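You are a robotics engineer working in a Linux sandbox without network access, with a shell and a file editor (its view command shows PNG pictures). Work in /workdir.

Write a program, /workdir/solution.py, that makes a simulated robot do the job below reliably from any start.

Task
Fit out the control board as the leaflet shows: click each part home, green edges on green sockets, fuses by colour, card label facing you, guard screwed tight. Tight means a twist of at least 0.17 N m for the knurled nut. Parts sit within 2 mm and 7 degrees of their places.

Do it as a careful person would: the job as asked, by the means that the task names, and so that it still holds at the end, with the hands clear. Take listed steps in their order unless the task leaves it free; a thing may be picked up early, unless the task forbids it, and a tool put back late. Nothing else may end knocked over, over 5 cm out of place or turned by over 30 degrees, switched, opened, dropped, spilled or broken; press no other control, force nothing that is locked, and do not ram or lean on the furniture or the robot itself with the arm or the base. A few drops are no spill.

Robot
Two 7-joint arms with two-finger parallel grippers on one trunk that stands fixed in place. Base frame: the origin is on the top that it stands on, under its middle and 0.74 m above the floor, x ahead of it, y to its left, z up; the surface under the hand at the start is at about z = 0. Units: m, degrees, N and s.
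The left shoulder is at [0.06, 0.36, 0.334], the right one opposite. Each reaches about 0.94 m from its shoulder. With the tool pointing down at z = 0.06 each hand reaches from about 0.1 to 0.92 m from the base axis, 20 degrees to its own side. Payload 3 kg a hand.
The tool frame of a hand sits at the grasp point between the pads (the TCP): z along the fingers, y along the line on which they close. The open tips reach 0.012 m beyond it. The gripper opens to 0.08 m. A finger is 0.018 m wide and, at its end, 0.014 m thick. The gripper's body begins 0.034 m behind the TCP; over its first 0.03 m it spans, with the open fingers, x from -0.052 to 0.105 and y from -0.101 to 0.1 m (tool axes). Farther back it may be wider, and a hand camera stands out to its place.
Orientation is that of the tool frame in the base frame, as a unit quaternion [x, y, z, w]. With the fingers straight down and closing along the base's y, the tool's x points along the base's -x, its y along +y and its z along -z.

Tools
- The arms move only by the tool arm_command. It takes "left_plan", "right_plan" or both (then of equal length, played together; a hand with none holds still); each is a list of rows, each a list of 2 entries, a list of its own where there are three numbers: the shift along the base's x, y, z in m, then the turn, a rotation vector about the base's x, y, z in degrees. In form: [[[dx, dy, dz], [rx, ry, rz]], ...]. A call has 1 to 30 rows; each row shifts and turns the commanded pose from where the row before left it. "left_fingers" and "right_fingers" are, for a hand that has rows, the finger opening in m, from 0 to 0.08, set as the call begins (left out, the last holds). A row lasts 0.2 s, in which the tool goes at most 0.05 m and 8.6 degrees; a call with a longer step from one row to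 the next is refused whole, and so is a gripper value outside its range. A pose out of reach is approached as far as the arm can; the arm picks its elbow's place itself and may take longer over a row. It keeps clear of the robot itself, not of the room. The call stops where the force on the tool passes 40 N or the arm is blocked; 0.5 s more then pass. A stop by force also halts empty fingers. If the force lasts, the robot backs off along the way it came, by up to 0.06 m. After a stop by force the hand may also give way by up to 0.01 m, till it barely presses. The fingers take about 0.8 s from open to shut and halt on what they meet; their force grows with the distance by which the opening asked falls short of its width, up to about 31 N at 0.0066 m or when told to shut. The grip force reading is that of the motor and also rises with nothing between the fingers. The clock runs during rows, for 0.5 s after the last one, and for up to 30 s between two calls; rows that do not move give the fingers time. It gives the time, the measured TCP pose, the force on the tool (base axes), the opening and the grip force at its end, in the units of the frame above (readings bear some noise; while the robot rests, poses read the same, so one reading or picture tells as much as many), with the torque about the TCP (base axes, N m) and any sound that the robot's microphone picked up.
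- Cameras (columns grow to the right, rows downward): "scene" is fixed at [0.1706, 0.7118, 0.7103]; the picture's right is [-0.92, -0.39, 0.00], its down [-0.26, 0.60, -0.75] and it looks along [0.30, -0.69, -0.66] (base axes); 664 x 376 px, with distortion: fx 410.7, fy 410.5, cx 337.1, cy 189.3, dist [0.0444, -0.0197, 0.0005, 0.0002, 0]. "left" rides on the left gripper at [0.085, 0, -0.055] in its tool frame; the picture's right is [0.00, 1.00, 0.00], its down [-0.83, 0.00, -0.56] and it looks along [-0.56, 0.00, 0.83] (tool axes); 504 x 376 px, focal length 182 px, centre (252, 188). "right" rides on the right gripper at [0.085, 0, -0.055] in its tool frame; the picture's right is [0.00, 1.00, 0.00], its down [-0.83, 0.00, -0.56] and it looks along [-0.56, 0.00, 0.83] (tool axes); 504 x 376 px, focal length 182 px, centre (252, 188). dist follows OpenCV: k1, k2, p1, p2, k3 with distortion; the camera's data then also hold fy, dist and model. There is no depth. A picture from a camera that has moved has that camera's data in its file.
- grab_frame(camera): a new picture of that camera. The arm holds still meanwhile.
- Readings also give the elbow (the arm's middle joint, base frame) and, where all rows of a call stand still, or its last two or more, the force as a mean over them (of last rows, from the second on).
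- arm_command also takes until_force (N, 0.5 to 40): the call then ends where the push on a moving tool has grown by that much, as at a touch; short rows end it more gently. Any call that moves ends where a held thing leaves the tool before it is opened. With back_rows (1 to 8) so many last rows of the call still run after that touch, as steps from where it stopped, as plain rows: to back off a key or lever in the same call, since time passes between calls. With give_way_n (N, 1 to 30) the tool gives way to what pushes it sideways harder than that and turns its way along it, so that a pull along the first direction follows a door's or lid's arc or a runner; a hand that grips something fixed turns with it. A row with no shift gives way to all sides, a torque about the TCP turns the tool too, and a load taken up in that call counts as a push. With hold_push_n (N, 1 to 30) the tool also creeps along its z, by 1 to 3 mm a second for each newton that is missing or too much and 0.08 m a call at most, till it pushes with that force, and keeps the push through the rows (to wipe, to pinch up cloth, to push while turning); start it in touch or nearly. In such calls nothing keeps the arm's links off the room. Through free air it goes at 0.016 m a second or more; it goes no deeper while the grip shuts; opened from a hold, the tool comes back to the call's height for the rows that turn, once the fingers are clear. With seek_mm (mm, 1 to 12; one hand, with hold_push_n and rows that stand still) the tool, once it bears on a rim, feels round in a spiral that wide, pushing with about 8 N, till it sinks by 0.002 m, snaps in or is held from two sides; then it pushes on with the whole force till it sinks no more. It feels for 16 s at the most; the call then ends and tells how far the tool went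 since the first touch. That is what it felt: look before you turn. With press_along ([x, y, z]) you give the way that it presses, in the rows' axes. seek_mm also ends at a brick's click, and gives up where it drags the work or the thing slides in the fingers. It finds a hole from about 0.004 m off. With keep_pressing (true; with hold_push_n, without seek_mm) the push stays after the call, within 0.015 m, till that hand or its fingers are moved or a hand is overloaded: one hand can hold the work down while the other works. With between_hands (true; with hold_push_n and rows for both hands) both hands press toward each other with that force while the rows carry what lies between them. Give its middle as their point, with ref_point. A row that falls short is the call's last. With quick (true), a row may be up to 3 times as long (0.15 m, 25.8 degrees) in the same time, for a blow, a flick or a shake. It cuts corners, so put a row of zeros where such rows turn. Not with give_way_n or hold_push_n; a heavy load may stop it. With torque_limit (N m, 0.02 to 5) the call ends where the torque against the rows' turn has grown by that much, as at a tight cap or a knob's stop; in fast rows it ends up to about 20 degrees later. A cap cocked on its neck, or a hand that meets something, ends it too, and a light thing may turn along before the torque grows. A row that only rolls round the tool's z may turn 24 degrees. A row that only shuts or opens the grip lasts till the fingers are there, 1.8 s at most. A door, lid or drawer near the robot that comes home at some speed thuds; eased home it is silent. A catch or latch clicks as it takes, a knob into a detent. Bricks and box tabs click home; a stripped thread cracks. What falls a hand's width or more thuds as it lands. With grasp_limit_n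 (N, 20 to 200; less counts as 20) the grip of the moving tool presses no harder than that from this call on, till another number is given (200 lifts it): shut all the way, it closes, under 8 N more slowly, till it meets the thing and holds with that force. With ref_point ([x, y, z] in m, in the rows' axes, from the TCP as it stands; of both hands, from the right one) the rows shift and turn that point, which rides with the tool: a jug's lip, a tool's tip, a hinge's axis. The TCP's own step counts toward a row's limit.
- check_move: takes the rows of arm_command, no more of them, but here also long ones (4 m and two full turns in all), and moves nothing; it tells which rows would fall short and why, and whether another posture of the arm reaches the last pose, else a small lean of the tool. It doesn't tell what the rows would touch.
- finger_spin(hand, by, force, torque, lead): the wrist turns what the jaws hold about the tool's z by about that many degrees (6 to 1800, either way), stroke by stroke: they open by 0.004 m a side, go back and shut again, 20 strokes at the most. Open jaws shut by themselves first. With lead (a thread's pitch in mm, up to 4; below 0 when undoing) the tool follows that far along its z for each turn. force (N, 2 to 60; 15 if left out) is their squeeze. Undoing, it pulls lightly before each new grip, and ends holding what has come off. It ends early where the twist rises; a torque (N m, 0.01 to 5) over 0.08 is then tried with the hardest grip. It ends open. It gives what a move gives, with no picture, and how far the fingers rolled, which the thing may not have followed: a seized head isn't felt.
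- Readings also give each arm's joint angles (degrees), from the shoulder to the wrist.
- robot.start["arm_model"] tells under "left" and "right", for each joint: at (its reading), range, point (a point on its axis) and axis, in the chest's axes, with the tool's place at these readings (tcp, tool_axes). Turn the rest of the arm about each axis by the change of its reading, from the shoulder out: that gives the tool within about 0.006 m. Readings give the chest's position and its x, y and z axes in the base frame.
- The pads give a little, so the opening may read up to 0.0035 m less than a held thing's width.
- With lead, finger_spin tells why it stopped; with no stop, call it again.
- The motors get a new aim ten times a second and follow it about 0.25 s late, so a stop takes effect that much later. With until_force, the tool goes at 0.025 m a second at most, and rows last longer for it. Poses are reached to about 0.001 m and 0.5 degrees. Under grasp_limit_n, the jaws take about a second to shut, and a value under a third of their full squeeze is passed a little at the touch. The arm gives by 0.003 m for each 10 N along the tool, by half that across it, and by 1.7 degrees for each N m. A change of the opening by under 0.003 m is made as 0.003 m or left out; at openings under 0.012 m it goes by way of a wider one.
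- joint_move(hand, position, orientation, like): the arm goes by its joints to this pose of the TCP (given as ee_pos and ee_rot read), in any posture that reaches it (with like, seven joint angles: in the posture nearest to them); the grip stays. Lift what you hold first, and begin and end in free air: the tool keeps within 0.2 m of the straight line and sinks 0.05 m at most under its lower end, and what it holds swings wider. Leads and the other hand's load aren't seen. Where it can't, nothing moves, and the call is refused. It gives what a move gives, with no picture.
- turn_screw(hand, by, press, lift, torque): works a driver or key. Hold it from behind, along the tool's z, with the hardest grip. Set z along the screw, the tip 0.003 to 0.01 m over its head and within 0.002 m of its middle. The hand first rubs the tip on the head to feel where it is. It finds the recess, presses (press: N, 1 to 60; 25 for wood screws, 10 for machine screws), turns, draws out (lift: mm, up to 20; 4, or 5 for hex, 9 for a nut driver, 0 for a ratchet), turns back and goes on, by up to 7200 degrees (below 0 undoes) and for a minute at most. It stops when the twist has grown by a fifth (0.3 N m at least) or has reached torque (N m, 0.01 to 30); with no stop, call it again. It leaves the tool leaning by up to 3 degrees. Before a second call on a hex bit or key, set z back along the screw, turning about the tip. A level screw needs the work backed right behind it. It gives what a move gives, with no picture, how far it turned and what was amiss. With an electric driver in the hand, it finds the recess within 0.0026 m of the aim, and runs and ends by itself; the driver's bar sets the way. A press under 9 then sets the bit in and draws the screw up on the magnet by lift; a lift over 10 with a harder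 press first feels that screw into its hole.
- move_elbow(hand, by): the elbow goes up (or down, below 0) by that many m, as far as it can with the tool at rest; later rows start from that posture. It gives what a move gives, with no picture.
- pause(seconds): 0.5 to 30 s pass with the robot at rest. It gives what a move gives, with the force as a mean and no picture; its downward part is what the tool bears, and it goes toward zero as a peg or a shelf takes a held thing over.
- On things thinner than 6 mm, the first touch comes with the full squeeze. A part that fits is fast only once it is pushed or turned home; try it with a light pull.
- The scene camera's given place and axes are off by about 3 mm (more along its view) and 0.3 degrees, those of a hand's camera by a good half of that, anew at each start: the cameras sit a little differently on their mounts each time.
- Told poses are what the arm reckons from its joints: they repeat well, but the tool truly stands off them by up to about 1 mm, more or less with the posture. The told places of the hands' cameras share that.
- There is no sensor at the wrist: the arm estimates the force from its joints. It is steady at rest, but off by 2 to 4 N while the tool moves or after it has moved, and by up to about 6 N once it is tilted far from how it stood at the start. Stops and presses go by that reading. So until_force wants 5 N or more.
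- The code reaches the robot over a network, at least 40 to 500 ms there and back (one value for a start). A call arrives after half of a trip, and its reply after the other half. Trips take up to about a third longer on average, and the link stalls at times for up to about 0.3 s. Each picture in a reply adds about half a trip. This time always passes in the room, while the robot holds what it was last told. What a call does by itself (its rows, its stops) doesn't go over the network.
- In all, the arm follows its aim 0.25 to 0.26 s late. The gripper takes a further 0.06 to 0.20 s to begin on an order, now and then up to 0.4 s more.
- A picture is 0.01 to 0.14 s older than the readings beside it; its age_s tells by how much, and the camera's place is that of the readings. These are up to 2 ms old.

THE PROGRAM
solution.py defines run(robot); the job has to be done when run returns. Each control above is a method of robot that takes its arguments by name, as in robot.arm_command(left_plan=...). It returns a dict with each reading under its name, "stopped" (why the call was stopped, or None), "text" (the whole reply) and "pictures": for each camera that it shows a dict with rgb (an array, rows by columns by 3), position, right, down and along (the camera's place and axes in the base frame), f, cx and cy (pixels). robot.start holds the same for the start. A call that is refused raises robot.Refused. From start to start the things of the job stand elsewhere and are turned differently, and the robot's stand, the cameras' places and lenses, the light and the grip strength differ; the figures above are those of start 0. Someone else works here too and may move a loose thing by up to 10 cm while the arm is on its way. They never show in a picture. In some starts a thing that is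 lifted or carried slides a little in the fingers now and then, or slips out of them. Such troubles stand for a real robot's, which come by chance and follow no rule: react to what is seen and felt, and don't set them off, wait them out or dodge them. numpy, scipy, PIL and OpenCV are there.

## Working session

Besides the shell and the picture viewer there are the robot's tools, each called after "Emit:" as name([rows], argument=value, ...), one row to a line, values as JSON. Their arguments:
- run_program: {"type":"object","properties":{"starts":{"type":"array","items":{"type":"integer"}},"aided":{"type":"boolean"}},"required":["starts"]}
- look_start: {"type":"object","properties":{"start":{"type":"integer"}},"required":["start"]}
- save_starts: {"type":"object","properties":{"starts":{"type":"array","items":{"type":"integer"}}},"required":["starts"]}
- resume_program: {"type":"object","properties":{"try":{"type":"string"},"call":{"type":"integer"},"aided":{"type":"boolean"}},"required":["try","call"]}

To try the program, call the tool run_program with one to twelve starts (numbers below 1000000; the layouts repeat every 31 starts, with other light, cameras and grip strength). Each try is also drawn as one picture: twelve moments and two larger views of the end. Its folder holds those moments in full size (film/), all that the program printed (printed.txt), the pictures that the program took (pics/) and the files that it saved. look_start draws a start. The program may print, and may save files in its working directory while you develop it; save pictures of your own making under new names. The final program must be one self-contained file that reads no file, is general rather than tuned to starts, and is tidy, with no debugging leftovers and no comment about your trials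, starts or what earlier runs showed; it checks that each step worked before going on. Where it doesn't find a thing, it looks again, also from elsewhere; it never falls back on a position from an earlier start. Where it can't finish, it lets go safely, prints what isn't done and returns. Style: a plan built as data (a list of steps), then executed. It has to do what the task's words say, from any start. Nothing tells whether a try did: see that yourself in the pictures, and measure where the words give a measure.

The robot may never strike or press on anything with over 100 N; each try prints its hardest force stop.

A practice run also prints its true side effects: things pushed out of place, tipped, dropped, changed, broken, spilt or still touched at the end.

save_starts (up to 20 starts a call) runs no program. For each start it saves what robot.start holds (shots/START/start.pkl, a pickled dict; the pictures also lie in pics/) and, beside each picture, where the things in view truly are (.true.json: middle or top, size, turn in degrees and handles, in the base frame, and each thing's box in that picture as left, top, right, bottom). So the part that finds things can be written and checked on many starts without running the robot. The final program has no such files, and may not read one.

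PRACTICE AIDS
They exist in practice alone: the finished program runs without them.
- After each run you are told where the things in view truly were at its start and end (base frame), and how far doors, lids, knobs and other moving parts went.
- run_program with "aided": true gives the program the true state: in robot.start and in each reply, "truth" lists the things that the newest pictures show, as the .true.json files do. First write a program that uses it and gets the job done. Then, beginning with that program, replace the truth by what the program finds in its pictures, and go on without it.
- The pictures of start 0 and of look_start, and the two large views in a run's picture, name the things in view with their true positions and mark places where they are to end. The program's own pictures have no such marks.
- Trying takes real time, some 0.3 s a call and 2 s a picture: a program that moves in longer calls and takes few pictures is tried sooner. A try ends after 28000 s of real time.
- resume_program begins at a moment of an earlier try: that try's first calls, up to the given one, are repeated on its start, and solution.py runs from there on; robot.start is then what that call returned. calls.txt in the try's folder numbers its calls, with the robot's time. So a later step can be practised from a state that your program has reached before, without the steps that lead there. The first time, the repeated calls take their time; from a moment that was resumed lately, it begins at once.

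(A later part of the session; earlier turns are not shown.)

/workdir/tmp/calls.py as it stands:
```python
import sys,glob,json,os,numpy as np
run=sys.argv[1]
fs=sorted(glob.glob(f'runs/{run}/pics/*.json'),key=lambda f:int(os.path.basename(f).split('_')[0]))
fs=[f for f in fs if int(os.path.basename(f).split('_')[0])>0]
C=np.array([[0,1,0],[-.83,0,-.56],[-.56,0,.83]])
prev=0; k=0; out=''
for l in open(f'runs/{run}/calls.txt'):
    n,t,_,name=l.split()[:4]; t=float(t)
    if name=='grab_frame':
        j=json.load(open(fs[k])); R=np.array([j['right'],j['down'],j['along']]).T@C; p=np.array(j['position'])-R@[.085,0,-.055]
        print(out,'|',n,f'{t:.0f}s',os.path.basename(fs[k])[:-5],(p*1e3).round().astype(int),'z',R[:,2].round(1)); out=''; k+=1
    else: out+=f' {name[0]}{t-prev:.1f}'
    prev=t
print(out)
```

```bash
cd /workdir && sed -n 76,235p src/d_models.py
```

```text
    box('blue', 0, 0, 9, 13.2, 10.2, 13.8), *[box('blue', 0, i * 3, 9, 1.2, 13.8, 23.9) for i in range(-2, 3)])
MODULE_MESH = joined(pin_rows(22.9), box('navy', 0, 0, 25.4, 32, 8.2, 10.2), box('steel', 0, -3, 17, 16.2, 10.2, 12.7))
CARD_MESH = box('black', 0, 0, 24, 2.1, 0, 32) + box('label', 0, -1.1, 21, 0.1, 8.5, 30.5)
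NUT_MESH = joined(*[tube('brass', circle(0, 0, wide, 16), circle(0, 0, 6.1, 16), z0, z1, 'slot')
                    for wide, z0, z1 in ((12, 0, 4.5), (23.8, 4.5, 14.3))])
GUARD_MESH = joined(
    *[box('teal', 0, y, 155, 4.5, 0, 10) for y in (-16.75, 16.75)],
    *[box('teal', x, 0, 3.7, 29, 0, 10) for x in (-75.65, -42.5, -14.2, 14.2, 42.5, 75.65)],
    *[tube('teal', circle(x, 0, 22.6), circle(x, 0, 7.5), 0, 10) for x in (-POST_Y, POST_Y)])


CAMERA = at(85, 0, -55, np.array([[0, 1, 0], [-0.827, 0, -0.5622], [-0.5622, 0, 0.827]]).T)     # in the tool frame


def pads_mesh(opening):
    return joined(*[box('pad', 0, side * (opening / 2 / MM + 7), 18, 14, -7, 11) for side in (-1, 1)])


def knuckles_mesh(opening):
    """The rest of what a hand's camera sees of that hand, in the tool frame."""
    return joined(box('white', 0, 0, 42, 200, -90, -34),
                  *[box('white', 0, side * (opening / 2 / MM + 16), 20, 21, -36, -7) for side in (-1, 1)])


def hand_blocks(opening):
    """The fingers, body, camera, camera mount and flange, in the tool frame."""
    gap = opening / 2 / MM
    fingers = [block(0, side * (gap + out), 18, thick, z0, z1) for side in (-1, 1)
               for out, thick, z0, z1 in ((7, 14, -7, 12), (12, 16, -20, -7), (17, 20, -36, -20))]
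    body = [block(0, 0, 48, 204, -66, -33), block(0, 0, 62, 204, -106, -62), block(0, 0, 96, 96, -160, -104)]
    mount = [block(55, 0, 70, 46, -95, -58), block(-37, 0, 30, 44, -90, -41)]
    return fingers + body + placed([block(0, 0, 48, 48, -28, 2)], CAMERA) + mount


SPARE = 0.012           # how much wider than a part the jaws open, where there is room


@dataclass(eq=False)
class Grasp:
    """The tool's pose in a part's frame, and the part's width between the jaws."""
    pose: Pose
    width: float
    cost: float = 0.0
    slack: float = 0.0          # how much narrower it may get as it turns square to the pads
    leeway: float = 3 * MM      # how much higher it may be taken
    spare: float = SPARE

    @property
    def opening(self):
        return self.width + self.spare


def grasp(tcp, along, camera, width, cost=0.0):
    """A grasp with the fingers pointing along one axis and the camera standing out toward another."""
    return Grasp(at(*tcp, np.array([camera, np.cross(along, camera), along]).T), width * MM, cost)


def grasps_from_above(z, width, yaws=(0, 180), tilt=0):
    """Grasps with the TCP at the height z, closing along the part's y, leaning about a point near the pads' middle."""
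    return [Grasp(at(0, 0, z - 4, Rz(yaw) @ Ry(tilt) @ DOWN).backed(4 * MM), width * MM, 0.12 * tilt ** 2) for yaw in yaws]


def grasps_from_beside(axis, reach, z, width, lean=0):
    """Grasps of a part's lower end from either side, which leave its top to the other hand."""
    c, s = np.cos(np.radians(lean)), np.sin(np.radians(lean))
    return [grasp(out * reach + z * Z, s * Z - c * out, -c * Z - s * out, width) for out in (axis, -axis)]


def grasps_from_below(axis, z, width):
    return [grasp(z * Z, Z, side * np.cross(axis, Z), width, 20) for side in (1, -1)]


@dataclass(eq=False)
class Kind:
    """A kind of thing. A part's frame has z up from its lower end as it sits on the board."""
    name: str
    mesh: Mesh
    rests: list                                     # (way it can lie, degrees after which it looks the same again)
    fitting: list = field(default_factory=list)     # grasps in which it can be put in its place
    passing: list = field(default_factory=list)     # grasps from which the other hand can take it in one of those
    yaws: tuple = (0,)                              # the turns with which it fits its place
    blocks: list = None

    def __post_init__(self):
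        self.corners = np.unique(self.mesh.quads.reshape(-1, 3), axis=0)
        self.middle = (self.corners.min(0) + self.corners.max(0)) / 2
        size, quads = np.ptp(self.corners, axis=0), self.mesh.quads
        self.edges = np.unique(np.linspace(quads, np.roll(quads, 1, axis=1), 9).reshape(-1, 3).round(4), axis=0)
        self.core = self.middle + size * list(itertools.product(np.linspace(-0.25, 0.25, 5), repeat=3))
        self.blocks = self.blocks or [Block(Pose(self.middle), size / 2)]

    def settled(self, pose):
        """The pose in which it comes to rest when it is let go on the table."""
        R = pose.R
        up = max((Rz(yaw) @ rest[2] for rest, _ in self.rests for yaw in self.yaws), key=lambda up: up @ R[2])
        tipping = turn_by(np.degrees(np.arccos(min(up @ R[2], 1))) * unit(np.cross(up, R[2])))
        return self.lying(R @ tipping if up @ R[2] > 0.5 else R, pose @ self.middle)

    def lying(self, R, spot, level=0.0):
        """Its pose when it rests at that level, turned by R, with its middle over the spot."""
        x, y = np.asarray(spot[:2]) - (R @ self.middle)[:2]
        return Pose((x, y, level - (self.corners @ R[2]).min()), R)


ROUND = tuple(range(0, 360, 15))

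DRIVER = Kind(
    'stepper driver', DRIVER_MESH,
    [(R, 360) for R in (Ry(105) @ Rz(180), Ry(105), UPRIGHT, Rx(180), Rx(105), Rx(-105))],
    grasps_from_above(26.5, 12.5),
    grasps_from_beside(X, 7.2, 3.4, 20.4) + grasps_from_beside(Y, 6, 1.8, 15.2, 5) + grasps_from_below(Y, 0.4, 20.4))
BLUE_FUSE, YELLOW_FUSE = (Kind(
    colour + ' fuse', fuse_mesh(colour), [(Rx(87), 360), (UPRIGHT, 180), (Rx(180), 180), (Ry(88), 360)],
    grasps_from_above(26.2, 4.6),
    grasps_from_beside(Y, 10, 2.6, 17.5, 2) + grasps_from_beside(X, 7, 2, 4.6) + grasps_from_below(X, -0.5, 17.5), (0, 180))
    for colour in ('blue', 'yellow'))
MODULE = Kind(
    'wireless module', MODULE_MESH, [(R, 360) for R in (UPRIGHT, Rx(180), Ry(88), Ry(-88))],
    grasps_from_above(17.7, 31.6), grasps_from_below(X, 0, 25.6))
CARD = Kind(
    'memory card', CARD_MESH, [(Rx(90), 180)] + [(R, 360) for R in (Rx(-90), UPRIGHT, Rx(180), Ry(90), Ry(-90))],
    [grasp for tilt in (0, 15, -15, 30, -30, 45) for grasp in grasps_from_above(31.2 + abs(tilt) / 15, 2.1, tilt=tilt)],
    grasps_from_beside(Y, 12, 7, 24, 2) + grasps_from_beside(X, 9, 4, 2.1) + grasps_from_below(Y, 0, 2.1))
CARD_TURNS = [Pose(), Pose(R=Rz(180)), at(0, 0, 32, Ry(180)), at(0, 0, 32, Rx(180))]       # only its label tells these apart
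CARD_VIEWS = [Grasp(turn @ at(0, 0, 16, Rx(15) @ Rz(90) @ DOWN).backed(0.06), 0.05) for turn in CARD_TURNS]
GUARD = Kind('guard', GUARD_MESH, [(UPRIGHT, 180)], grasps_from_above(14.5, 37.6), yaws=(0, 180))
NUT = Kind(
    'knurled nut', NUT_MESH, [(UPRIGHT, 1), (Rx(180), 1), (Ry(90), 360)], grasps_from_above(14.5, 24.6, ROUND),
    grasps_from_beside(X, 8, 5, 24.6, 30) + grasps_from_below(X, 0, 24.6) + grasps_from_below(Y, 0, 24.6),
    blocks=[block(0, 0, 0, 0, 0, 14, 12.4)])
SMALL_KINDS = [DRIVER, BLUE_FUSE, YELLOW_FUSE, MODULE, NUT]
BOARD = Kind('board', BOARD_MESH, [(UPRIGHT, 360)], blocks=BOARD_BLOCKS)
RACK = Kind('rack', RACK_MESH, [(UPRIGHT, 180)], blocks=RACK_BLOCKS)
LEAFLET = Kind('leaflet', LEAFLET_HEM, [(UPRIGHT, 360)], blocks=LEAFLET_BLOCKS)


@dataclass(eq=False)
class Thing:
    kind: Kind
    pose: Pose
    share: float = 1.0          # of the edges round it that its model explains
    amount: float = 0.0

    @property
    def mesh(self):
        return self.kind.mesh.placed(self.pose)

    @property
    def blocks(self):
        return placed(self.kind.blocks, self.pose)

    @property
    def middle(self):
        return self.pose @ self.kind.middle

    @property
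    def level(self):
        """How high above the table it rests."""
        lowest = (self.pose @ self.kind.corners)[:, 2].min()
        return lowest if lowest > 2 * MM else 0.0
```

```bash
cd /workdir && cat src/f_table.py; grep -n "NUT" src/e_seeing.py
```

```text
# ---------------------------------------------------------------- what is on the table

TABLE_TOP = [block(400, 0, 2000, 4000, -100, 0)]
UNSEEN = [block(400, -1120, 1600, 1000, 0, 280), block(400, 1200, 1600, 1000, 0, 280)]
BEFORE_LOOKING = [block(750, 0, 400, 1400, 0, 265), block(1180, 0, 1000, 4000, 0, 1000), block(400, 0, 2000, 4000, 0, 120)]


def clutter_blocks(views, plan, unexplained, tile=20):
    """Blocks round the other things on the table, as high as the pictures allow them to be."""
    points = plan.point_at(pixel_grid(plan), 0)
    opinions = [np.int8((grown(coloured(view) | (view.seen[..., 0] < -0.55), 1) * 2 - 1) * view.clear) for view in views]
    heights = np.zeros(unexplained.shape)
    for z in np.arange(0.01, 0.16, 0.015):
        votes = np.array([sampled(opinion, view.project(points + z * Z)) for view, opinion in zip(views, opinions)])
        heights[unexplained & (votes.min(0) > -0.5) & ((votes > 0.5).sum(0) > 1)] = z
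    blocks = []
    for row, column in itertools.product(*[range(0, size, tile) for size in heights.shape]):
        part = np.s_[row:row + tile, column:column + tile]
        solid = points[part][heights[part] > 0] / MM
        if len(solid) > 8:
            middle, span = (solid.min(0) + solid.max(0)) / 2, np.ptp(solid, axis=0) + 4
            blocks.append(block(*middle[:2], *span[:2], 0, heights[part].max() / MM + 12))
    return blocks


class Table:
    """What is known of the things on the table."""

    def __init__(self):
        self.leaflet = self.board = self.rack = None
        self.loose, self.seated, self.clutter = [], [], BEFORE_LOOKING
        self.first_views = []
        self.foreign = {}           # for each kind, the clutter that was there while no part of the kind was missing

    def things(self, *without):
        known = (self.leaflet, self.board, self.rack, *self.seated, *self.loose)
        return [thing for thing in known if thing and thing not in without]

    def blocks(self, *without):
        near = [b for thing in self.things(*without) for b in thing.blocks]
        return MAST_BLOCKS + BASE_BLOCKS + UNSEEN + self.clutter + near

    def loose_ones(self, kind):
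        return [thing for thing in self.loose if thing.kind is kind]

    def context(self, without=None):
        return joined(*[thing.mesh for thing in self.things(without)])

    def prepare(self, view, without=None, ignored=LEAFLET_BODY):
        """Gives the view its contrast against the bare table and against the known things on it."""
        view.seen, view.clear = contrast(view, STAND_MESH + ignored.placed(self.leaflet.pose))
        discount(view, self.context(without))
        return view

    def plan(self, views):
        return plan_view([self.prepare(view, ignored=LEAFLET_BODY + LEAFLET_HEM) for view in views])

    def gap(self, spot, *things):
        """How far the spot is from the things, seen from above."""
        return gaps_to([[*spot[:2], 1.5 * MM]], [b for thing in things if thing for b in thing.blocks])[0]

    def is_at_place(self, thing, step):
        """Whether the thing stands in or on the step's place, the right way round."""
        off = (self.board.pose @ step.seat).inverse() @ thing.pose
        square = thing.kind is NUT or any(norm(turn_between(Rz(yaw), off.R)) < 8 for yaw in thing.kind.yaws)
        return square and norm(off.p[:2]) < 4.5 * MM and abs(off.p[2]) < step.rim + 3 * MM

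    def is_racked(self, thing):
        return thing.kind is CARD and self.rack and norm(self.rack.pose @ CARD_IN_RACK.p - thing.pose.p) < 0.003

    def floor(self, points):
        """The height of the board, the rack's floor or the table under the points."""
        plates = [holder.blocks[0] for holder in (self.board, self.rack) if holder]
        return np.max([2 * b.half[2] * (abs(b.pose.inverse() @ points) < b.half - 2 * MM)[..., :2].all(-1) for b in plates], 0)

    def sunk(self, corners):
        """How far a thing with these corners is sunk into what it lies on. From beside, it may reach under the board."""
        floors = np.minimum(self.floor(corners), self.floor(corners.mean(0)) + RACK_FLOOR * MM)
        return (floors - corners[:, 2]).max(initial=0)

    def is_borne(self, thing):
        return gaps_to(thing.pose @ thing.kind.edges, self.blocks() + TABLE_TOP).min() < 5 * MM

    def resting(self, thing):
        return replace(thing, pose=thing.pose.raised(self.sunk(thing.pose @ thing.kind.corners)))

    def steadied(self, views, thing, without=None):
        """The thing; or if it is close enough to the board or the rack for that, the thing as it may lean there."""
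        if thing and self.gap(thing.middle, self.board, self.rack) < 0.014:
            return lying_or_leaning(views, thing, self.context(without))
        return thing

    def survey(self, views, steps):
        """Finds the board, the leaflet, the rack and the parts for the steps, and takes all else for clutter."""
        self.rack, self.loose, wanted = None, [], [step.kind for step in steps]
        self.leaflet = Thing(LEAFLET, find_leaflet(views, self.context(self.leaflet)))
        plan = self.plan(views)
        odd = coloured(plan) & plan.clear
        self.board = self.board or believed(find_large(views, plan, BOARD, 8))
        if not self.board:
            return
        aside = covered(plan, self.board.mesh, 2)
        plan.clear &= ~aside
        if GUARD in wanted and (guard := believed(find_large(views, plan, GUARD, 6))):
            self.loose.append(self.steadied(best_views(views, guard.middle, 3), guard))
            aside |= covered(plan, guard.mesh, 2)
        aside |= grown(cv2.morphologyEx((odd & ~aside).astype(np.uint8), cv2.MORPH_OPEN, np.ones((26, 3), np.uint8)), 10)
        plan.clear &= ~aside
        self.rack = believed(find_large(views, plan, RACK, 6))
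        plan = self.plan(views)
        plan.clear &= ~aside
        self.find_small(views, plan, wanted, steps[0])
        known = covered(plan, self.context(), 8)
        wall = placed([block(640, 0, 1000, 4000, 0, 1000)], Pose(self.leaflet.pose.p))
        clutter = clutter_blocks(views, plan, grown(odd & ~known, 4) & ~known)
        self.foreign.update({kind: clutter for kind in wanted if not self.missing(kind, wanted)})
        self.clutter = clutter + wall
        if not self.first_views:
            self.first_views = [self.prepare(view) for view in views]
            for view in views:
                del view.image, view.odd

    def find_small(self, views, plan, wanted, step):
        """Finds the wanted parts by their colours or else by any contrast, and the step's also where it may have fallen."""
        if self.rack:
            self.rack, card = card_in_rack(views, self.rack)
            self.keep([card], wanted)
        found = [*self.search_place(views, step), *self.search_table(views, plan, coloured(plan), SMALL_KINDS, wanted)]
        self.keep(found, wanted, 0.5)
        striking = np.linalg.norm(plan.seen, axis=2) > 0.3
        pale = list(self.search_table(views, plan, striking, SMALL_KINDS + [CARD], wanted))
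        self.keep(pale, wanted, 0.7)
        if self.missing(step.kind, wanted):
            found += self.search_strays(views, step.kind)
        self.keep(found + [thing for thing in pale if thing.kind is CARD], wanted)

    def missing(self, kind, wanted):
        return wanted.count(kind) - len(self.loose_ones(kind))

    def keep(self, things, wanted, share=0.35):
        """Takes the surest of the things for the wanted parts, if they explain that share of the edges round them."""
        for thing in sorted((thing for thing in things if thing.share > share), key=lambda thing: -thing.share):
            foreign = thing.share < 0.6 and gaps_to([thing.middle], self.foreign.get(thing.kind, []))[0] == 0
            known = any(norm(thing.middle - other.middle) < 0.01 for other in self.loose + self.seated)
            if self.missing(thing.kind, wanted) and not (foreign or known):
                self.loose.append(self.resting(thing))

    def recognise(self, views, kinds, spot):
        near = best_views(views, spot, 4)
        return self.steadied(near, recognised(near, kinds, spot, self.floor(spot), self.context()))

    def search_table(self, views, plan, mask, kinds, wanted):
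        """What might be a missing part of those kinds, in the plan's patches that no known part accounts for."""
        kinds = [kind for kind in kinds if self.missing(kind, wanted)]
        spots = [spot for spot in small_spots(plan, mask & plan.clear) if kinds and self.gap(spot, *self.loose) > 2 * MM]
        return filter(None, [self.recognise(views, kinds, spot) for spot in spots])

    def search_place(self, views, step):
        """What might be the step's part, left standing on its place or part way in it."""
        for above in (step.rim, step.rim / 3):
            guess = Thing(step.kind, (self.board.pose @ step.seat).raised(above))
            near = best_views(views, guess.middle, 4)
            found = refined(near, guess, (1, 1, 3, 1), context=self.context())
            if colours_agree(near, found):
                yield right_way_round(near, found)

    def search_strays(self, views, kind):
        """What might be a part of the kind that has fallen, however and on whatever it has come to rest."""
        pairs = [(self.prepare(view), first) for view in views for first in self.first_views if norm(view.p - first.p) < 0.01]
        for spot in stray_spots(pairs, kind, joined(*[thing.mesh for thing in self.loose + self.seated]), 3):
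            near = best_views(views, spot, 5)
            fits = [found_tumbled(near, kind, spot, self.context(), self.sunk), self.recognise(views, [kind], spot)]
            fits = [fit for fit in fits if fit and self.is_borne(fit) and (fit.share > 0.5 or colours_agree(near, fit))]
            yield from fits
            if any(fit.share > 0.6 for fit in fits):
                break

    def is_seen(self, views, thing):
        """Whether the pictures are better explained with the thing in its place than without it."""
        return refined(best_views(views, thing.middle, 4), thing, (1, 1, 1, 1), context=self.context(thing)).share > 0

    def seen_again(self, view, thing):
        """The loose thing as a closer picture shows it, at or near the place where it was; None if it is gone."""
        views, context = [self.prepare(view, thing)], self.context(thing)
        if self.is_racked(thing):
            return self.seen_by_rack(views, thing)
        fits = [right_way_round(views, refined(views, thing, context=context), 8)]
        if fits[0].share < (0.55 if thing.level < 0.01 else 0.3) or thing.kind is NUT:
            fits.append(recognised(views, [thing.kind], thing.middle, thing.level, context, 0.025))
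        seen = max(filter(None, fits), key=lambda fit: fit.merit * (1.05 if fit is fits[0] else 1))
        return self.resting(seen) if believed(seen) or (seen.share > 0.12 and colours_agree(views, seen)) else None

    def seen_by_rack(self, views, card):
        """The card in its slot. Edge on it looks much like an empty slot, so the rack round it tells where it is."""
        in_slot = self.rack.pose.inverse() @ card.pose
        rack = believed(refined(views, self.rack, scales=(2.5, 1.6, 1.0, 0.6, 0.6), fine=2, context=card.mesh))
        self.rack = rack or self.rack
        return rack and replace(card, pose=rack.pose @ in_slot)

    def free_spots(self, origin, count):
        """Places on the bare table with room for a part and the fingers round it, the handiest first."""
        spots = np.array(list(itertools.product(np.arange(0.16, 0.50, 0.02), np.arange(-0.42, 0.43, 0.02), [0.0])))
        spots = spots[gaps_to(spots, self.blocks(), 0.05) > 0.042]
        kept = []
        for spot in sorted(spots, key=lambda spot: norm(spot - (0.34, 0, 0)) + 0.3 * norm(spot - origin)):
            if len(kept) < count and all(norm(spot - other) > 0.07 for other in kept):
                kept.append(spot)
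        return kept


def believed(thing):
    """The thing, if its model explains enough of the edges round it. The board and the rack bear much else."""
    return thing if thing and thing.share > (0.15 if thing.kind in (BOARD, RACK) else 0.35) else None
72:                 for roll in range(0, 360 if tilt % 180 and kind is not NUT else 1, 30 if 30 < tilt < 150 else 45)]
```

```bash
cd /workdir; cat src/e_seeing.py | sed -n 1,330p
```

```text
# ---------------------------------------------------------------- finding things

TABLE_LOW, TABLE_HIGH = np.array([0.0, -0.60]), np.array([0.72, 0.68])      # the part that is searched


def table_colour(pictures):
    return np.median(np.vstack([picture['rgb'][:240:4, ::4].reshape(-1, 3) for picture in pictures]), 0)


def hand_view(picture, opening, mount, white):
    """A hand camera's picture as a View. It also bears the tool's pose and the jaws' opening."""
    u, _, vt = np.linalg.svd([picture['right'], picture['down'], picture['along']])
    R = u @ vt
    tool = Pose(picture['position'], R.T) @ CAMERA.inverse()
    view = View((picture['rgb'] / white).astype(np.float32), picture['position'] + R.T @ mount, R, picture['f'],
                (picture['cx'], picture['cy']), (pads_mesh(opening) + knuckles_mesh(opening)).placed(tool))
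    view.tool, view.opening = tool, opening
    return view


def contrast(view, others):
    """How each pixel differs from the bare table round it, in opponent colours, and where nothing is in the way."""
    clear = ~covered(view, view.blocker + others, 4)
    table = np.ones_like(view.image)
    for tint, low, high, sigma in ((0.16, 0.5, 1.5, 40), (0.10, 0.72, 1.13, 14)):
        ratio = view.image / table
        plain = np.ptp(ratio, axis=2) / ratio.mean(2).clip(0.05) < tint
        weight = (clear & plain & (ratio.mean(2) > low) & (ratio.mean(2) < high)).astype(np.float32)[..., None]
        sums = cv2.resize(blurred(shrunk(np.dstack([view.image * weight, weight]), 4), sigma / 4), tuple(view.size))
        table = (sums[..., :3] + 0.02 * table) / (sums[..., 3:] + 0.02)
    return np.float16((view.image / table - 1) @ OPPONENT.T * clear[..., None]), clear


def discount(view, known):
    """Notes what lies behind any small part in the picture, and takes what that accounts for off its contrast."""
    labels, seen = view.render(known, view.whole), np.float32(view.seen)
    view.labels, view.colours = np.uint8(labels), np.zeros((labels.max() + 1, 3), np.float32)
    for label in np.unique(labels[view.clear & (labels > 0)]):
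        view.colours[label] = np.median(seen[view.clear & (labels == label)], 0)
    view.odd = np.float16(beyond(seen, view.colours[labels], 3))


def beyond(image, expected, slack):
    """By how much the image goes beyond the values that are expected within a square of so many pixels."""
    kernel = np.ones((slack, slack), np.uint8)
    return image - image.clip(cv2.erode(expected, kernel), cv2.dilate(expected, kernel))


def sampled(image, pixels):
    pixels = (pixels - 0.5).astype(np.float32)
    return cv2.remap(np.asarray(image, np.float32), pixels[..., 0], pixels[..., 1], cv2.INTER_LINEAR)


def best_first(things):
    return sorted(things, key=lambda thing: -thing.merit)


def at_rest(kind, spot, level=0.0, step=18):
    """The kind in each of its rests and turns, lying at that level over the spot."""
    return [Thing(kind, kind.lying(Rz(yaw) @ rest, spot, level))
            for rest, period in kind.rests for yaw in range(0, period, step)]


def tumbled(kind, spot):
    """The kind in every attitude in which it may come to lie on other things, with its middle at the spot."""
    if kind is GUARD:
        turns = [Rz(yaw) @ Ry(pitch) for yaw in range(0, 180, 6) for pitch in range(-21, 22, 7)]
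    else:
        turns = [Rz(yaw) @ Ry(tilt) @ Rz(roll) for yaw in range(0, 360, 24) for tilt in range(0, 181, 30)
                 for roll in range(0, 360 if tilt % 180 and kind is not NUT else 1, 30 if 30 < tilt < 150 else 45)]
    return [Thing(kind, Pose(spot - R @ kind.middle, R)) for R in turns]


def matches(view, guesses, reach, fine=2):
    """Each of the guesses, which share a spot, at its best place within reach of that; the best first."""
    width, reach = np.array([0.007, reach]) * view.f / norm(view.p - guesses[0].middle)
    reach = int(reach) + 1
    odd, behind = (view.odd - blurred(view.odd, width)) * view.clear[..., None], view.colours[view.labels]
    odd = cv2.copyMakeBorder(odd, reach, reach, reach, reach, cv2.BORDER_CONSTANT)
    found = []
    for thing in guesses:
        mesh, middle = thing.mesh, thing.middle
        low, high = window = view.window(mesh, int(1.5 * width))
        if (high - low).min() < 5:
            continue
        colours = (expected_colours(mesh) - 1) @ OPPONENT.T - behind[low[1]:high[1], low[0]:high[0]].mean((0, 1))
        colours[0] = 0
        template = shrunk(np.take(colours, view.render(mesh, window, fine), axis=0), fine)
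        template = blurred(template, LENS_BLUR) - blurred(template, width)
        around = odd[low[1]:high[1] + 2 * reach, low[0]:high[0] + 2 * reach]
        _, overlap, _, place = cv2.minMaxLoc(cv2.matchTemplate(around, template, cv2.TM_CCORR))
        energy = float((template ** 2).sum()) + 1e-6
        gain = np.clip(overlap / energy, 0.5, 1.2)
        moved = view.point_at(view.project(middle) + np.array(place) - reach, middle[2])
        found.append(Thing(thing.kind, thing.pose.shifted(moved - middle), amount=gain * (2 * overlap - gain * energy)))
    return best_first(found)


GREENS = [MATERIALS.index('green'), MATERIALS.index('mint')]
LYING = (8, 8, 0.5, 15)                 # how far a fit may go: mm along x, y, z, then degrees about z, x, y
LEANING = (8, 8, 4, 15, 12, 12)


def refined(views, thing, spread=LYING, scales=(1.6, 1.0, 0.6, 0.6), fine=3, context=NOTHING, sunk=lambda points: 0):
    """The thing fitted to the pictures. sunk tells by how much its corners would have to rise to lie on their support."""
    middle = thing.middle
    pixel = min(norm(view.p - middle) / view.f for view in views)
    turn = np.degrees(pixel / np.linalg.norm(thing.kind.corners - thing.kind.middle, axis=1).max())

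    def posed(x):
        R = turn_by(np.r_[x[4:], 0]) @ Rz(x[3]) if len(x) > 4 else Rz(x[3])
        pose = Pose(middle + x[:3] * MM, R) @ thing.pose.shifted(-middle)
        return pose.raised(sunk(pose @ thing.kind.corners))

    steps = np.array([pixel / MM] * 3 + [turn] * 3)[:len(spread)] * 0.6
    x, share, amount = fit_model(views, lambda x: thing.kind.mesh.placed(posed(x)), spread, steps, scales, fine, context)
    return Thing(thing.kind, posed(x), share, amount)


def refined_in_hand(view, load, context=NOTHING):
    """The load, which can only slide and swing between the pads, fitted to its own hand's picture."""
    bare = View(view.image, view.p, view.R, view.f, view.centre, knuckles_mesh(view.opening).placed(view.tool))
    context += pads_mesh(view.opening).placed(view.tool)
    swing = np.degrees(0.4 * MM / np.linalg.norm(load.pose @ load.kind.corners, axis=1).max())

    def fitted(guess, scales, fine):
        def posed(x):
            return Pose(x[:3] * MM, Ry(x[3])) @ guess

        x, share, amount = fit_model([bare], lambda x: load.kind.mesh.placed(view.tool @ posed(x)), (1, 0.3, 1.3, 1),
                                     np.array([0.4, 0.4, 0.4, swing]), scales, fine, context)
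        return Thing(load.kind, posed(x), share, amount)

    across = unit(np.cross(Y, load.middle - CAMERA.p))
    rough = [fitted(load.pose.shifted(across * slide * MM), (1.6, 1.0), 2) for slide in (0, -2, 2, -4, 4, -6.5, 6.5)]
    best = max(rough, key=lambda fit: fit.share - 10 * norm(fit.middle - load.middle))
    return fitted(best.pose, (1.0, 0.6, 0.6), 3)


def mark_fit(view, thing):
    """How well the picture bears out the thing's marks: a green and a black edge, or a light label."""
    mesh = thing.mesh
    window = view.window(mesh, 1)
    if (window[1] - window[0]).min() < 3:
        return 0.0
    materials = view.render(mesh + Mesh(view.blocker.quads, 0 * view.blocker.labels), window, 2) // 6
    red, green, blue = view.crop(window).transpose(2, 0, 1)
    if thing.kind is CARD:
        wanted, seen = np.float32(materials == MATERIALS.index('label')), green - 0.7
    else:
        wanted = np.isin(materials, GREENS) - np.float32(materials == MATERIALS.index('black'))
        seen = (green - np.maximum(red, blue)) / (green + 0.1) - 0.15
    return float((shrunk(wanted, 2) * seen.clip(-0.15, 0.15)).sum())


def turned_about(thing):
    return replace(thing, pose=thing.pose @ Pose(R=Rz(180)))


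def is_turned_about(views, thing, evidence):
    """Whether the pictures show the thing's marks on the other side than its pose has them."""
    keyed = thing.kind in (DRIVER, MODULE, CARD)
    return keyed and sum(mark_fit(view, turned_about(thing)) - mark_fit(view, thing) for view in views) > evidence


def right_way_round(views, thing, evidence=2):
    return turned_about(thing) if is_turned_about(views, thing, evidence) else thing


def colours_agree(views, thing):
    """Whether the pictures have the thing's own tints where it lies, rather than those of what is behind it."""
    tints = ((expected_colours(thing.mesh) - 1) @ OPPONENT.T)[:, 1:]
    with_it = without = 0
    for view in views:
        labels = view.render(thing.mesh, view.whole)
        seen = view.seen[labels > 0, 1:]
        with_it += norm(seen - tints[labels[labels > 0]])
        without += norm(seen - view.colours[view.labels[labels > 0], 1:])
    return with_it < 0.75 * without


def distinct(things, count):
    """The first few of the things that aren't near copies of one before them."""
    kept = []
    for thing in things:
        if not any(other.kind is thing.kind and norm(turn_between(other.pose.R, thing.pose.R)) < 25
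                   and norm(other.middle - thing.middle) < 0.012 for other in kept):
            kept.append(thing)
        if len(kept) == count:
            break
    return kept


def best_views(views, point, count):
    """The pictures that show the point largest, with nothing of the hand before it."""
    def shows(view):
        u, v = view.project(point).astype(int)
        return 8 < u < view.size[0] - 8 and 8 < v < view.size[1] - 8 and view.clear[v - 6:v + 7, u - 6:u + 7].all()

    return sorted(filter(shows, views), key=lambda view: norm(view.p - point))[:count]


def find_leaflet(views, others):
    """The leaflet's pose, from the red pictures printed on it; the other things' red doesn't count."""
    y, z = np.meshgrid(np.arange(-203, 210, 14), np.arange(7, 306, 14))
    red = np.any([(abs(y - py) < wide / 2) & (abs(z - pz) < high / 2) for py, pz, wide, high in LEAFLET_PICTURES], 0)
    points = LEAFLET_FACE @ (np.stack([0 * y, y, z], -1).reshape(-1, 3) * MM)
    weights = red.ravel() - red.mean()
    maps = []
    for view in views:
        redness = (view.image[..., 0] - view.image[..., 1:].max(2)) / (view.image[..., 0] + 0.2)
        maps.append(np.clip(redness * 6 - 0.5, 0, 1) * ~covered(view, view.blocker + others, 3))

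    def scores(tries, soft):
        world = points @ Rz(tries[:, 2]).transpose(0, 2, 1) + (tries * [1, 1, 0])[:, None]
        return sum(sampled(red_map, view.project(world)) @ weights for view, red_map in zip(views, soft))

    best = np.array([[0.60, 0.05, 0.0]])
    for spans, counts, sigma, keep in (((0.1, 0.45, 24), (11, 31, 9), 4, 25), ((0.012, 0.015, 3), (5, 3, 3), 2, 4),
                                       ((0.004, 0.008, 1.5), (5, 5, 5), 1.5, 1)):
        around = np.array(list(itertools.product(*[np.linspace(-s, s, n) for s, n in zip(spans, counts)])))
        tries, soft = (best[:, None] + around).reshape(-1, 3), [blurred(red_map, sigma) for red_map in maps]
        best = tries[np.argsort(-np.hstack([scores(some, soft) for some in np.array_split(tries, 16)]))[:keep]]
    return Pose(best[0] * [1, 1, 0], Rz(best[0, 2]))


def pixel_grid(view):
    return np.dstack(np.meshgrid(*map(np.arange, view.size))) + 0.5


def plan_view(views):
    """The pictures merged into one from straight above, two millimetres to the pixel."""
    size = np.round((TABLE_HIGH - TABLE_LOW)[::-1] / 0.002).astype(int)
    middle = (TABLE_HIGH + TABLE_LOW) / 2
    plan = View(np.zeros((size[1], size[0], 3), np.float32), np.r_[middle, 20.0], np.array([Y, X, -Z]), 20 / 0.002, size / 2)
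    points = plan.point_at(pixel_grid(plan), 0.007)
    sums = weights = 0
    for view in views:
        pixels = view.project(points)
        weight = np.float32((sampled(view.clear, pixels) > 0.99) / np.linalg.norm(points - view.p, axis=2) ** 6)
        sums, weights = sums + sampled(view.odd, pixels) * weight[..., None], weights + weight
    plan.seen, plan.clear = sums / (weights[..., None] + 1e-9), weights > 0
    discount(plan, NOTHING)
    return plan


def find_large(views, plan, kind, step):
    """The one board, rack or guard anywhere on the table."""
    guesses = matches(plan, at_rest(kind, plan.p, step=step), 0.64, fine=1)
    fits = [refined(near, guess, scales=(2.5, 1.5, 0.8, 0.6), fine=2) for guess in distinct(guesses, 4)
            if (near := best_views(views, guess.middle, 2))]
    return max(fits, key=lambda thing: thing.share, default=None)


def coloured(view):
    return np.hypot(view.seen[..., 1], view.seen[..., 2]) > 0.13


def covered(view, mesh, margin):
    return grown(view.render(mesh, view.whole) > 0, margin)


def small_spots(view, mask):
    """The middles of the mask's patches that have about the size of a part."""
    merged = cv2.morphologyEx(mask.astype(np.uint8), cv2.MORPH_CLOSE, np.ones((3, 3), np.uint8))
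    _, _, stats, middles = cv2.connectedComponentsWithStats(merged)
    spots = []
    for (_, _, wide, high, area), middle in zip(stats[1:], middles[1:]):
        spot = view.point_at(middle + 0.5, 0.007)
        pixel = norm(spot - view.p) / view.f / MM
        if area * pixel ** 2 > 35 and max(wide, high) * pixel < 62:
            spots.append(spot)
    return spots


def lying_or_leaning(views, thing, context):
    """The thing fitted to the pictures, with another tilt and height only if that explains them much better."""
    lying = refined(views, thing, LYING, (0.8, 0.6), context=context)
    leaning = refined(views, lying, LEANING, (1.2, 0.8, 0.8, 0.6), context=context)
    return leaning if leaning.amount > 1.1 * lying.amount else lying


def recognised(views, kinds, spot, level, context, reach=0.012):
    """What lies at the spot, and how: pairs of pictures suggest poses, until all of them bear one out."""
    fits = []
    for first in range(0, len(views), 2):
        pair, rough = views[first:first + 2], []
        for kind in kinds:
            found = [distinct(matches(view, at_rest(kind, spot, level), reach), 4) for view in pair]
            rough += [refined(pair, guess, LEANING if level else LYING, (1.2, 0.8), 2, context)
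                      for guess in distinct(itertools.chain(*zip(*found)), 3 if len(kinds) > 1 else 5)]
        fits += [refined(views, fit, LYING, (0.8, 0.6, 0.6), 3, context) for fit in distinct(best_first(rough), 3)]
        if any(fit.share > 0.6 for fit in fits):
            break
    return right_way_round(views, best_first(fits)[0]) if fits else None


def tinted(colours, kind):
    """Where the colours have one of the kind's own tints; for the card, where they are black."""
    strength = np.hypot(colours[..., 1], colours[..., 2])
    if kind is CARD:
        return (colours[..., 0] < -0.5) & (strength < 0.08)
    tints = [(OPPONENT @ COLOURS[MATERIALS[material]])[1:] for material in np.unique(kind.mesh.labels // 6)]
    return np.any([colours[..., 1:] @ unit(tint) > np.maximum(0.1, 0.87 * strength) for tint in tints if norm(tint) > 0.2], 0)


def changed(view, earlier):
    """Where the view differs from an earlier one from the same place, and from what is known to be there."""
    pixels = earlier.project(view.point_at(pixel_grid(view), 0.01))
    change = beyond(view.seen, sampled(earlier.seen, pixels + 0.5), 2)
    return (np.linalg.norm([change, view.odd], axis=3).min(0) > 0.17) & (sampled(earlier.clear, pixels) > 0.99)


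def stray_spots(pairs, kind, parts, count):
    """The points where most pairs of views show something new; in front of the known parts, only in the kind's tints."""
    points = np.float32(np.mgrid[0:0.72:0.005, -0.6:0.68:0.005, 0.004:0.08:0.004]).T
    votes, seeing = np.zeros((2, *points.shape[:3]), np.float32)
    size = np.ptp(kind.corners, axis=0).max()
    for view, earlier in pairs:
        own = tinted(view.seen, kind) & ~grown(tinted(view.colours, kind)[view.labels], 2)
        new = changed(view, earlier) & view.clear & (own | ~covered(view, parts, 3))
        new = blurred(new, 0.2 * size * view.f / view.p[2])
        for level, pixels in enumerate(map(view.project, points)):
            votes[level] += np.sqrt(sampled(new, pixels))
            seeing[level] += sampled(view.clear, pixels)
    votes, points, spots = (votes / (seeing + 1.5)).ravel(), points.reshape(-1, 3), []
    while len(spots) < count and votes.max() > 0.12:
        spots.append(points[votes.argmax()])
```

```bash
cd /workdir && python tmp/calls.py 051_start379 | cut -d'|' -f2 | sed -n 1,200p | tail -42; sed -n 36,75p src/d_models.py; cat dev.py | head -30
```

```text
 712 1507s 771_left [259 201 137] z [-0.6 -0.  -0.8]
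 714 1509s 773_left [479 572 288] z [-0.6 -0.  -0.8]
 720 1517s 780_right [ 440 -419  285] z [-0.6 -0.  -0.8]
 722 1520s 782_right [ 440 -150  286] z [-0.6  0.  -0.8]
 724 1523s 784_right [ 300 -150  176] z [-0.6  0.  -0.8]
 726 1525s 786_right [ 310 -420  176] z [-0.6  0.  -0.8]
 728 1527s 788_right [ 481 -279  296] z [-0.6  0.  -0.8]
 730 1529s 790_right [ 370 -279  156] z [-0.6 -0.  -0.8]
 732 1532s 792_right [370 -59 156] z [-0.6  0.  -0.8]
 734 1533s 794_right [ 260 -200  136] z [-0.6  0.  -0.8]
 736 1536s 796_right [ 480 -570  286] z [-0.6  0.  -0.8]
 758 1645s 819_left [439 422 288] z [-0.6  0.  -0.8]
 760 1648s 821_left [440 152 287] z [-0.6  0.  -0.8]
 762 1650s 823_left [299 151 178] z [-0.6  0.  -0.8]
 764 1652s 825_left [310 421 177] z [-0.6 -0.  -0.8]
 766 1654s 827_left [480 281 298] z [-0.6  0.  -0.8]
 768 1656s 829_left [369 281 158] z [-0.6  0.  -0.8]
 770 1657s 831_left [370  61 158] z [-0.6 -0.  -0.8]
 772 1659s 833_left [260 201 138] z [-0.6 -0.  -0.8]
 774 1662s 835_left [480 570 288] z [-0.6  0.  -0.8]
 780 1672s 841_right [ 441 -419  286] z [-0.6 -0.  -0.8]
 782 1674s 843_right [ 440 -149  286] z [-0.6  0.  -0.8]
 784 1676s 845_right [ 300 -149  176] z [-0.6 -0.  -0.8]
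 786 1678s 847_right [ 310 -419  176] z [-0.6  0.  -0.8]
 788 1680s 849_right [ 480 -279  296] z [-0.6 -0.  -0.8]
 790 1682s 852_right [ 370 -280  156] z [-0.6 -0.  -0.8]
 792 1684s 854_right [370 -59 157] z [-0.6  0.  -0.8]
 794 1687s 856_right [ 260 -200  136] z [-0.6  0.  -0.8]
 796 1690s 858_right [ 480 -570  286] z [-0.6  0.  -0.8]
 818 1798s 881_left [439 421 288] z [-0.6 -0.  -0.8]
 820 1800s 883_left [439 151 288] z [-0.6  0.  -0.8]
 822 1802s 885_left [299 151 178] z [-0.6  0.  -0.8]
 824 1804s 887_left [309 422 178] z [-0.6 -0.  -0.8]
 826 1806s 889_left [479 281 298] z [-0.6  0.  -0.8]
 828 1809s 891_left [370 280 158] z [-0.6  0.  -0.8]
 830 1810s 893_left [370  60 158] z [-0.6  0.  -0.8]
 832 1812s 895_left [259 201 138] z [-0.6  0.  -0.8]
 834 1815s 897_left [480 570 287] z [-0.6 -0.  -0.8]
 840 1825s 903_right [ 440 -421  286] z [-0.6 -0.  -0.8]
 842 1827s 905_right [ 439 -150  287] z [-0.6 -0.  -0.8]
 844 1830s 907_right [ 300 -150  177] z [-0.6  0.  -0.8]
 846 1832s 909_right [ 310 -419  176] z [-0.6 -0.  -0.8]

RACK_FLOOR = 4.8
RACK_SLOTS = [(-50, 17, 12.5), (0, 17, 12.5), (50, 26, 18)]          # x, length, top
RACK_MESH = joined(box('white', 0, 0, 150, 32, 0, RACK_FLOOR), *[
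    tube('white', rectangle(x, 0, long + 6, 10), rectangle(x, 0, long, 3), RACK_FLOOR, top, 'slot')
    for x, long, top in RACK_SLOTS])
CARD_IN_RACK = at(50, 0, RACK_FLOOR)
RACK_BLOCKS = [block(0, 0, 150, 32, 0, RACK_FLOOR)] + [block(x, 0, long + 6, 10, 0, top) for x, long, top in RACK_SLOTS]

LEAFLET_FACE = at(-96.5, 0, 0, Ry(30))          # its z runs up the sheet, which leans away
LEAFLET_HEM = box('white', 1, 0, 2, 420, 0, 60).placed(LEAFLET_FACE)
LEAFLET_BODY = box('white', 1, 0, 2, 420, 60, 306).placed(LEAFLET_FACE) + box('white', 76, 0, 41, 420, 0, 265)
LEAFLET_BLOCKS = [*placed([block(2, 0, 4, 420, 0, 30), block(2, 0, 16, 430, 30, 312)], LEAFLET_FACE),
                  block(76, 0, 60, 440, 0, 270)]
LEAFLET_PICTURES = [(136, 224, 100, 55), (0, 220, 82, 42), (-155, 217, 88, 45), (139, 130, 110, 55), (19, 130, 95, 52),
                    (-135, 125, 66, 32), (136, 34, 66, 32), (0, 48, 98, 50), (-135, 43, 98, 55)]

STAND_MESH = joined(
    rod('black', 0, 0, 98, 0, 70, 12), box('black', -28, 0, 186, 48, 70, 104), rod('black', 0, 0, 50, 104, 500),
    *[rod('white', 50, y, 170, 0, 420, 12) + box('white', -20, y, 150, 190, 0, 20) for y in (-360, 360)])
MAST_BLOCKS = [block(0, 0, 0, 0, 0, 84, 50), block(-28, 0, 186, 48, 84, 104), block(0, 0, 0, 0, 0, 1000, 27)]
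BASE_BLOCKS = [b for y in (-360, 360) for b in (block(20, y, 80, 0, 0, 140, 72), block(-20, y, 150, 190, 0, 20),
                                                block(60, y, 0, 0, 140, 400, 70))]


def pin_rows(apart):
    """The green and the black pin row of a plug-in part."""
    return joined(*[
        joined(box(colour, x, 0, 2.6, 20.4, 6, 8.2), box(colour, x, 0, 2.5, 20.4, 10.2, 12.1),
               *[box('pin', x, (i - 3.5) * 2.54, 0.9, 0.9, 0, 6) for i in range(8)])
        for colour, x in (('green', -apart / 2), ('black', apart / 2))])


def fuse_mesh(colour):
    return joined(box(colour, 0, 0, 18, 4, 6.4, 17), box(colour, 0, 0, 19, 5.2, 17, 19.4),
                  *[box('steel', x, 0, 5.3, 0.8, 0, 6.4) for x in (-4.7, 4.7)])


DRIVER_MESH = joined(
    pin_rows(12.7), box('white', 0, 0, 15.2, 20.6, 8.2, 10.2), box('mint', -7.65, 0, 0.1, 20.4, 8.2, 10.2),
import pickle,glob,time,sys,json
sys.path.insert(0,"/workdir")
for _f in sorted(glob.glob('/workdir/src/[a-z]_*.py')): exec(compile(open(_f).read(),_f,'exec'))
np.set_printoptions(precision=3,suppress=True,linewidth=170)
def pk(f): return pickle.load(open(f,'rb'))
_M={}
def calib(s,c):
    if (s,c) not in _M:
        P=[pk(f'/workdir/sv/{s}/x_s{k}{c}.pkl') for k in range(4)]; _M[s,c]=mount_shift(P),table_colour(P)
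    return _M[s,c]
def hand_of(d): return min(('left','right'),key=lambda h:norm(np.array(d['reads'][h+'_ee_pos'])-d['position']))
def vw(f,s=2):
    d=pk(f); h=hand_of(d); return hand_view(d,d['reads'][h+'_opening'],*calib(s,h[0]))
def truth(s):
    o=[]
    for n in('s1r','s2r','s0r','s3r','s1l','s2l','s0l','s3l'):
        for t in pk(f'/workdir/sv/{s}/x_{n}.pkl')['truth']:
            if not any(t['centre']==u['centre'] for u in o): o.append(t)
    return o
def u8(x): return np.clip(x*140,0,255).astype(np.uint8)[:,:,::-1].copy()
def side(view,mesh,zoom=4,margin=8,win=None):
    w=win or view.window(mesh,margin)
    if (w[1]-w[0]).min()<3: return [np.zeros((10,10,3),np.uint8)]*3
    L=view.render(mesh,w,zoom); col=expected_colours(mesh)
    a=cv2.resize(view.crop(w),None,fx=zoom,fy=zoom,interpolation=cv2.INTER_CUBIC); b=col[L]
    e=(L//6!=np.roll(L//6,1,0))|(L//6!=np.roll(L//6,1,1)); o=a.copy(); o[e]=o[e]*0.3+np.array([1.4,0,1.4])
    return [u8(x) for x in (a,o,b)]
def sheet(ims,cols,name='/workdir/tmp/m.png'):
    H=max(i.shape[0] for i in ims); W=max(i.shape[1] for i in ims); rows=(len(ims)+cols-1)//cols
    out=np.zeros((H*rows,W*cols,3),np.uint8)
```

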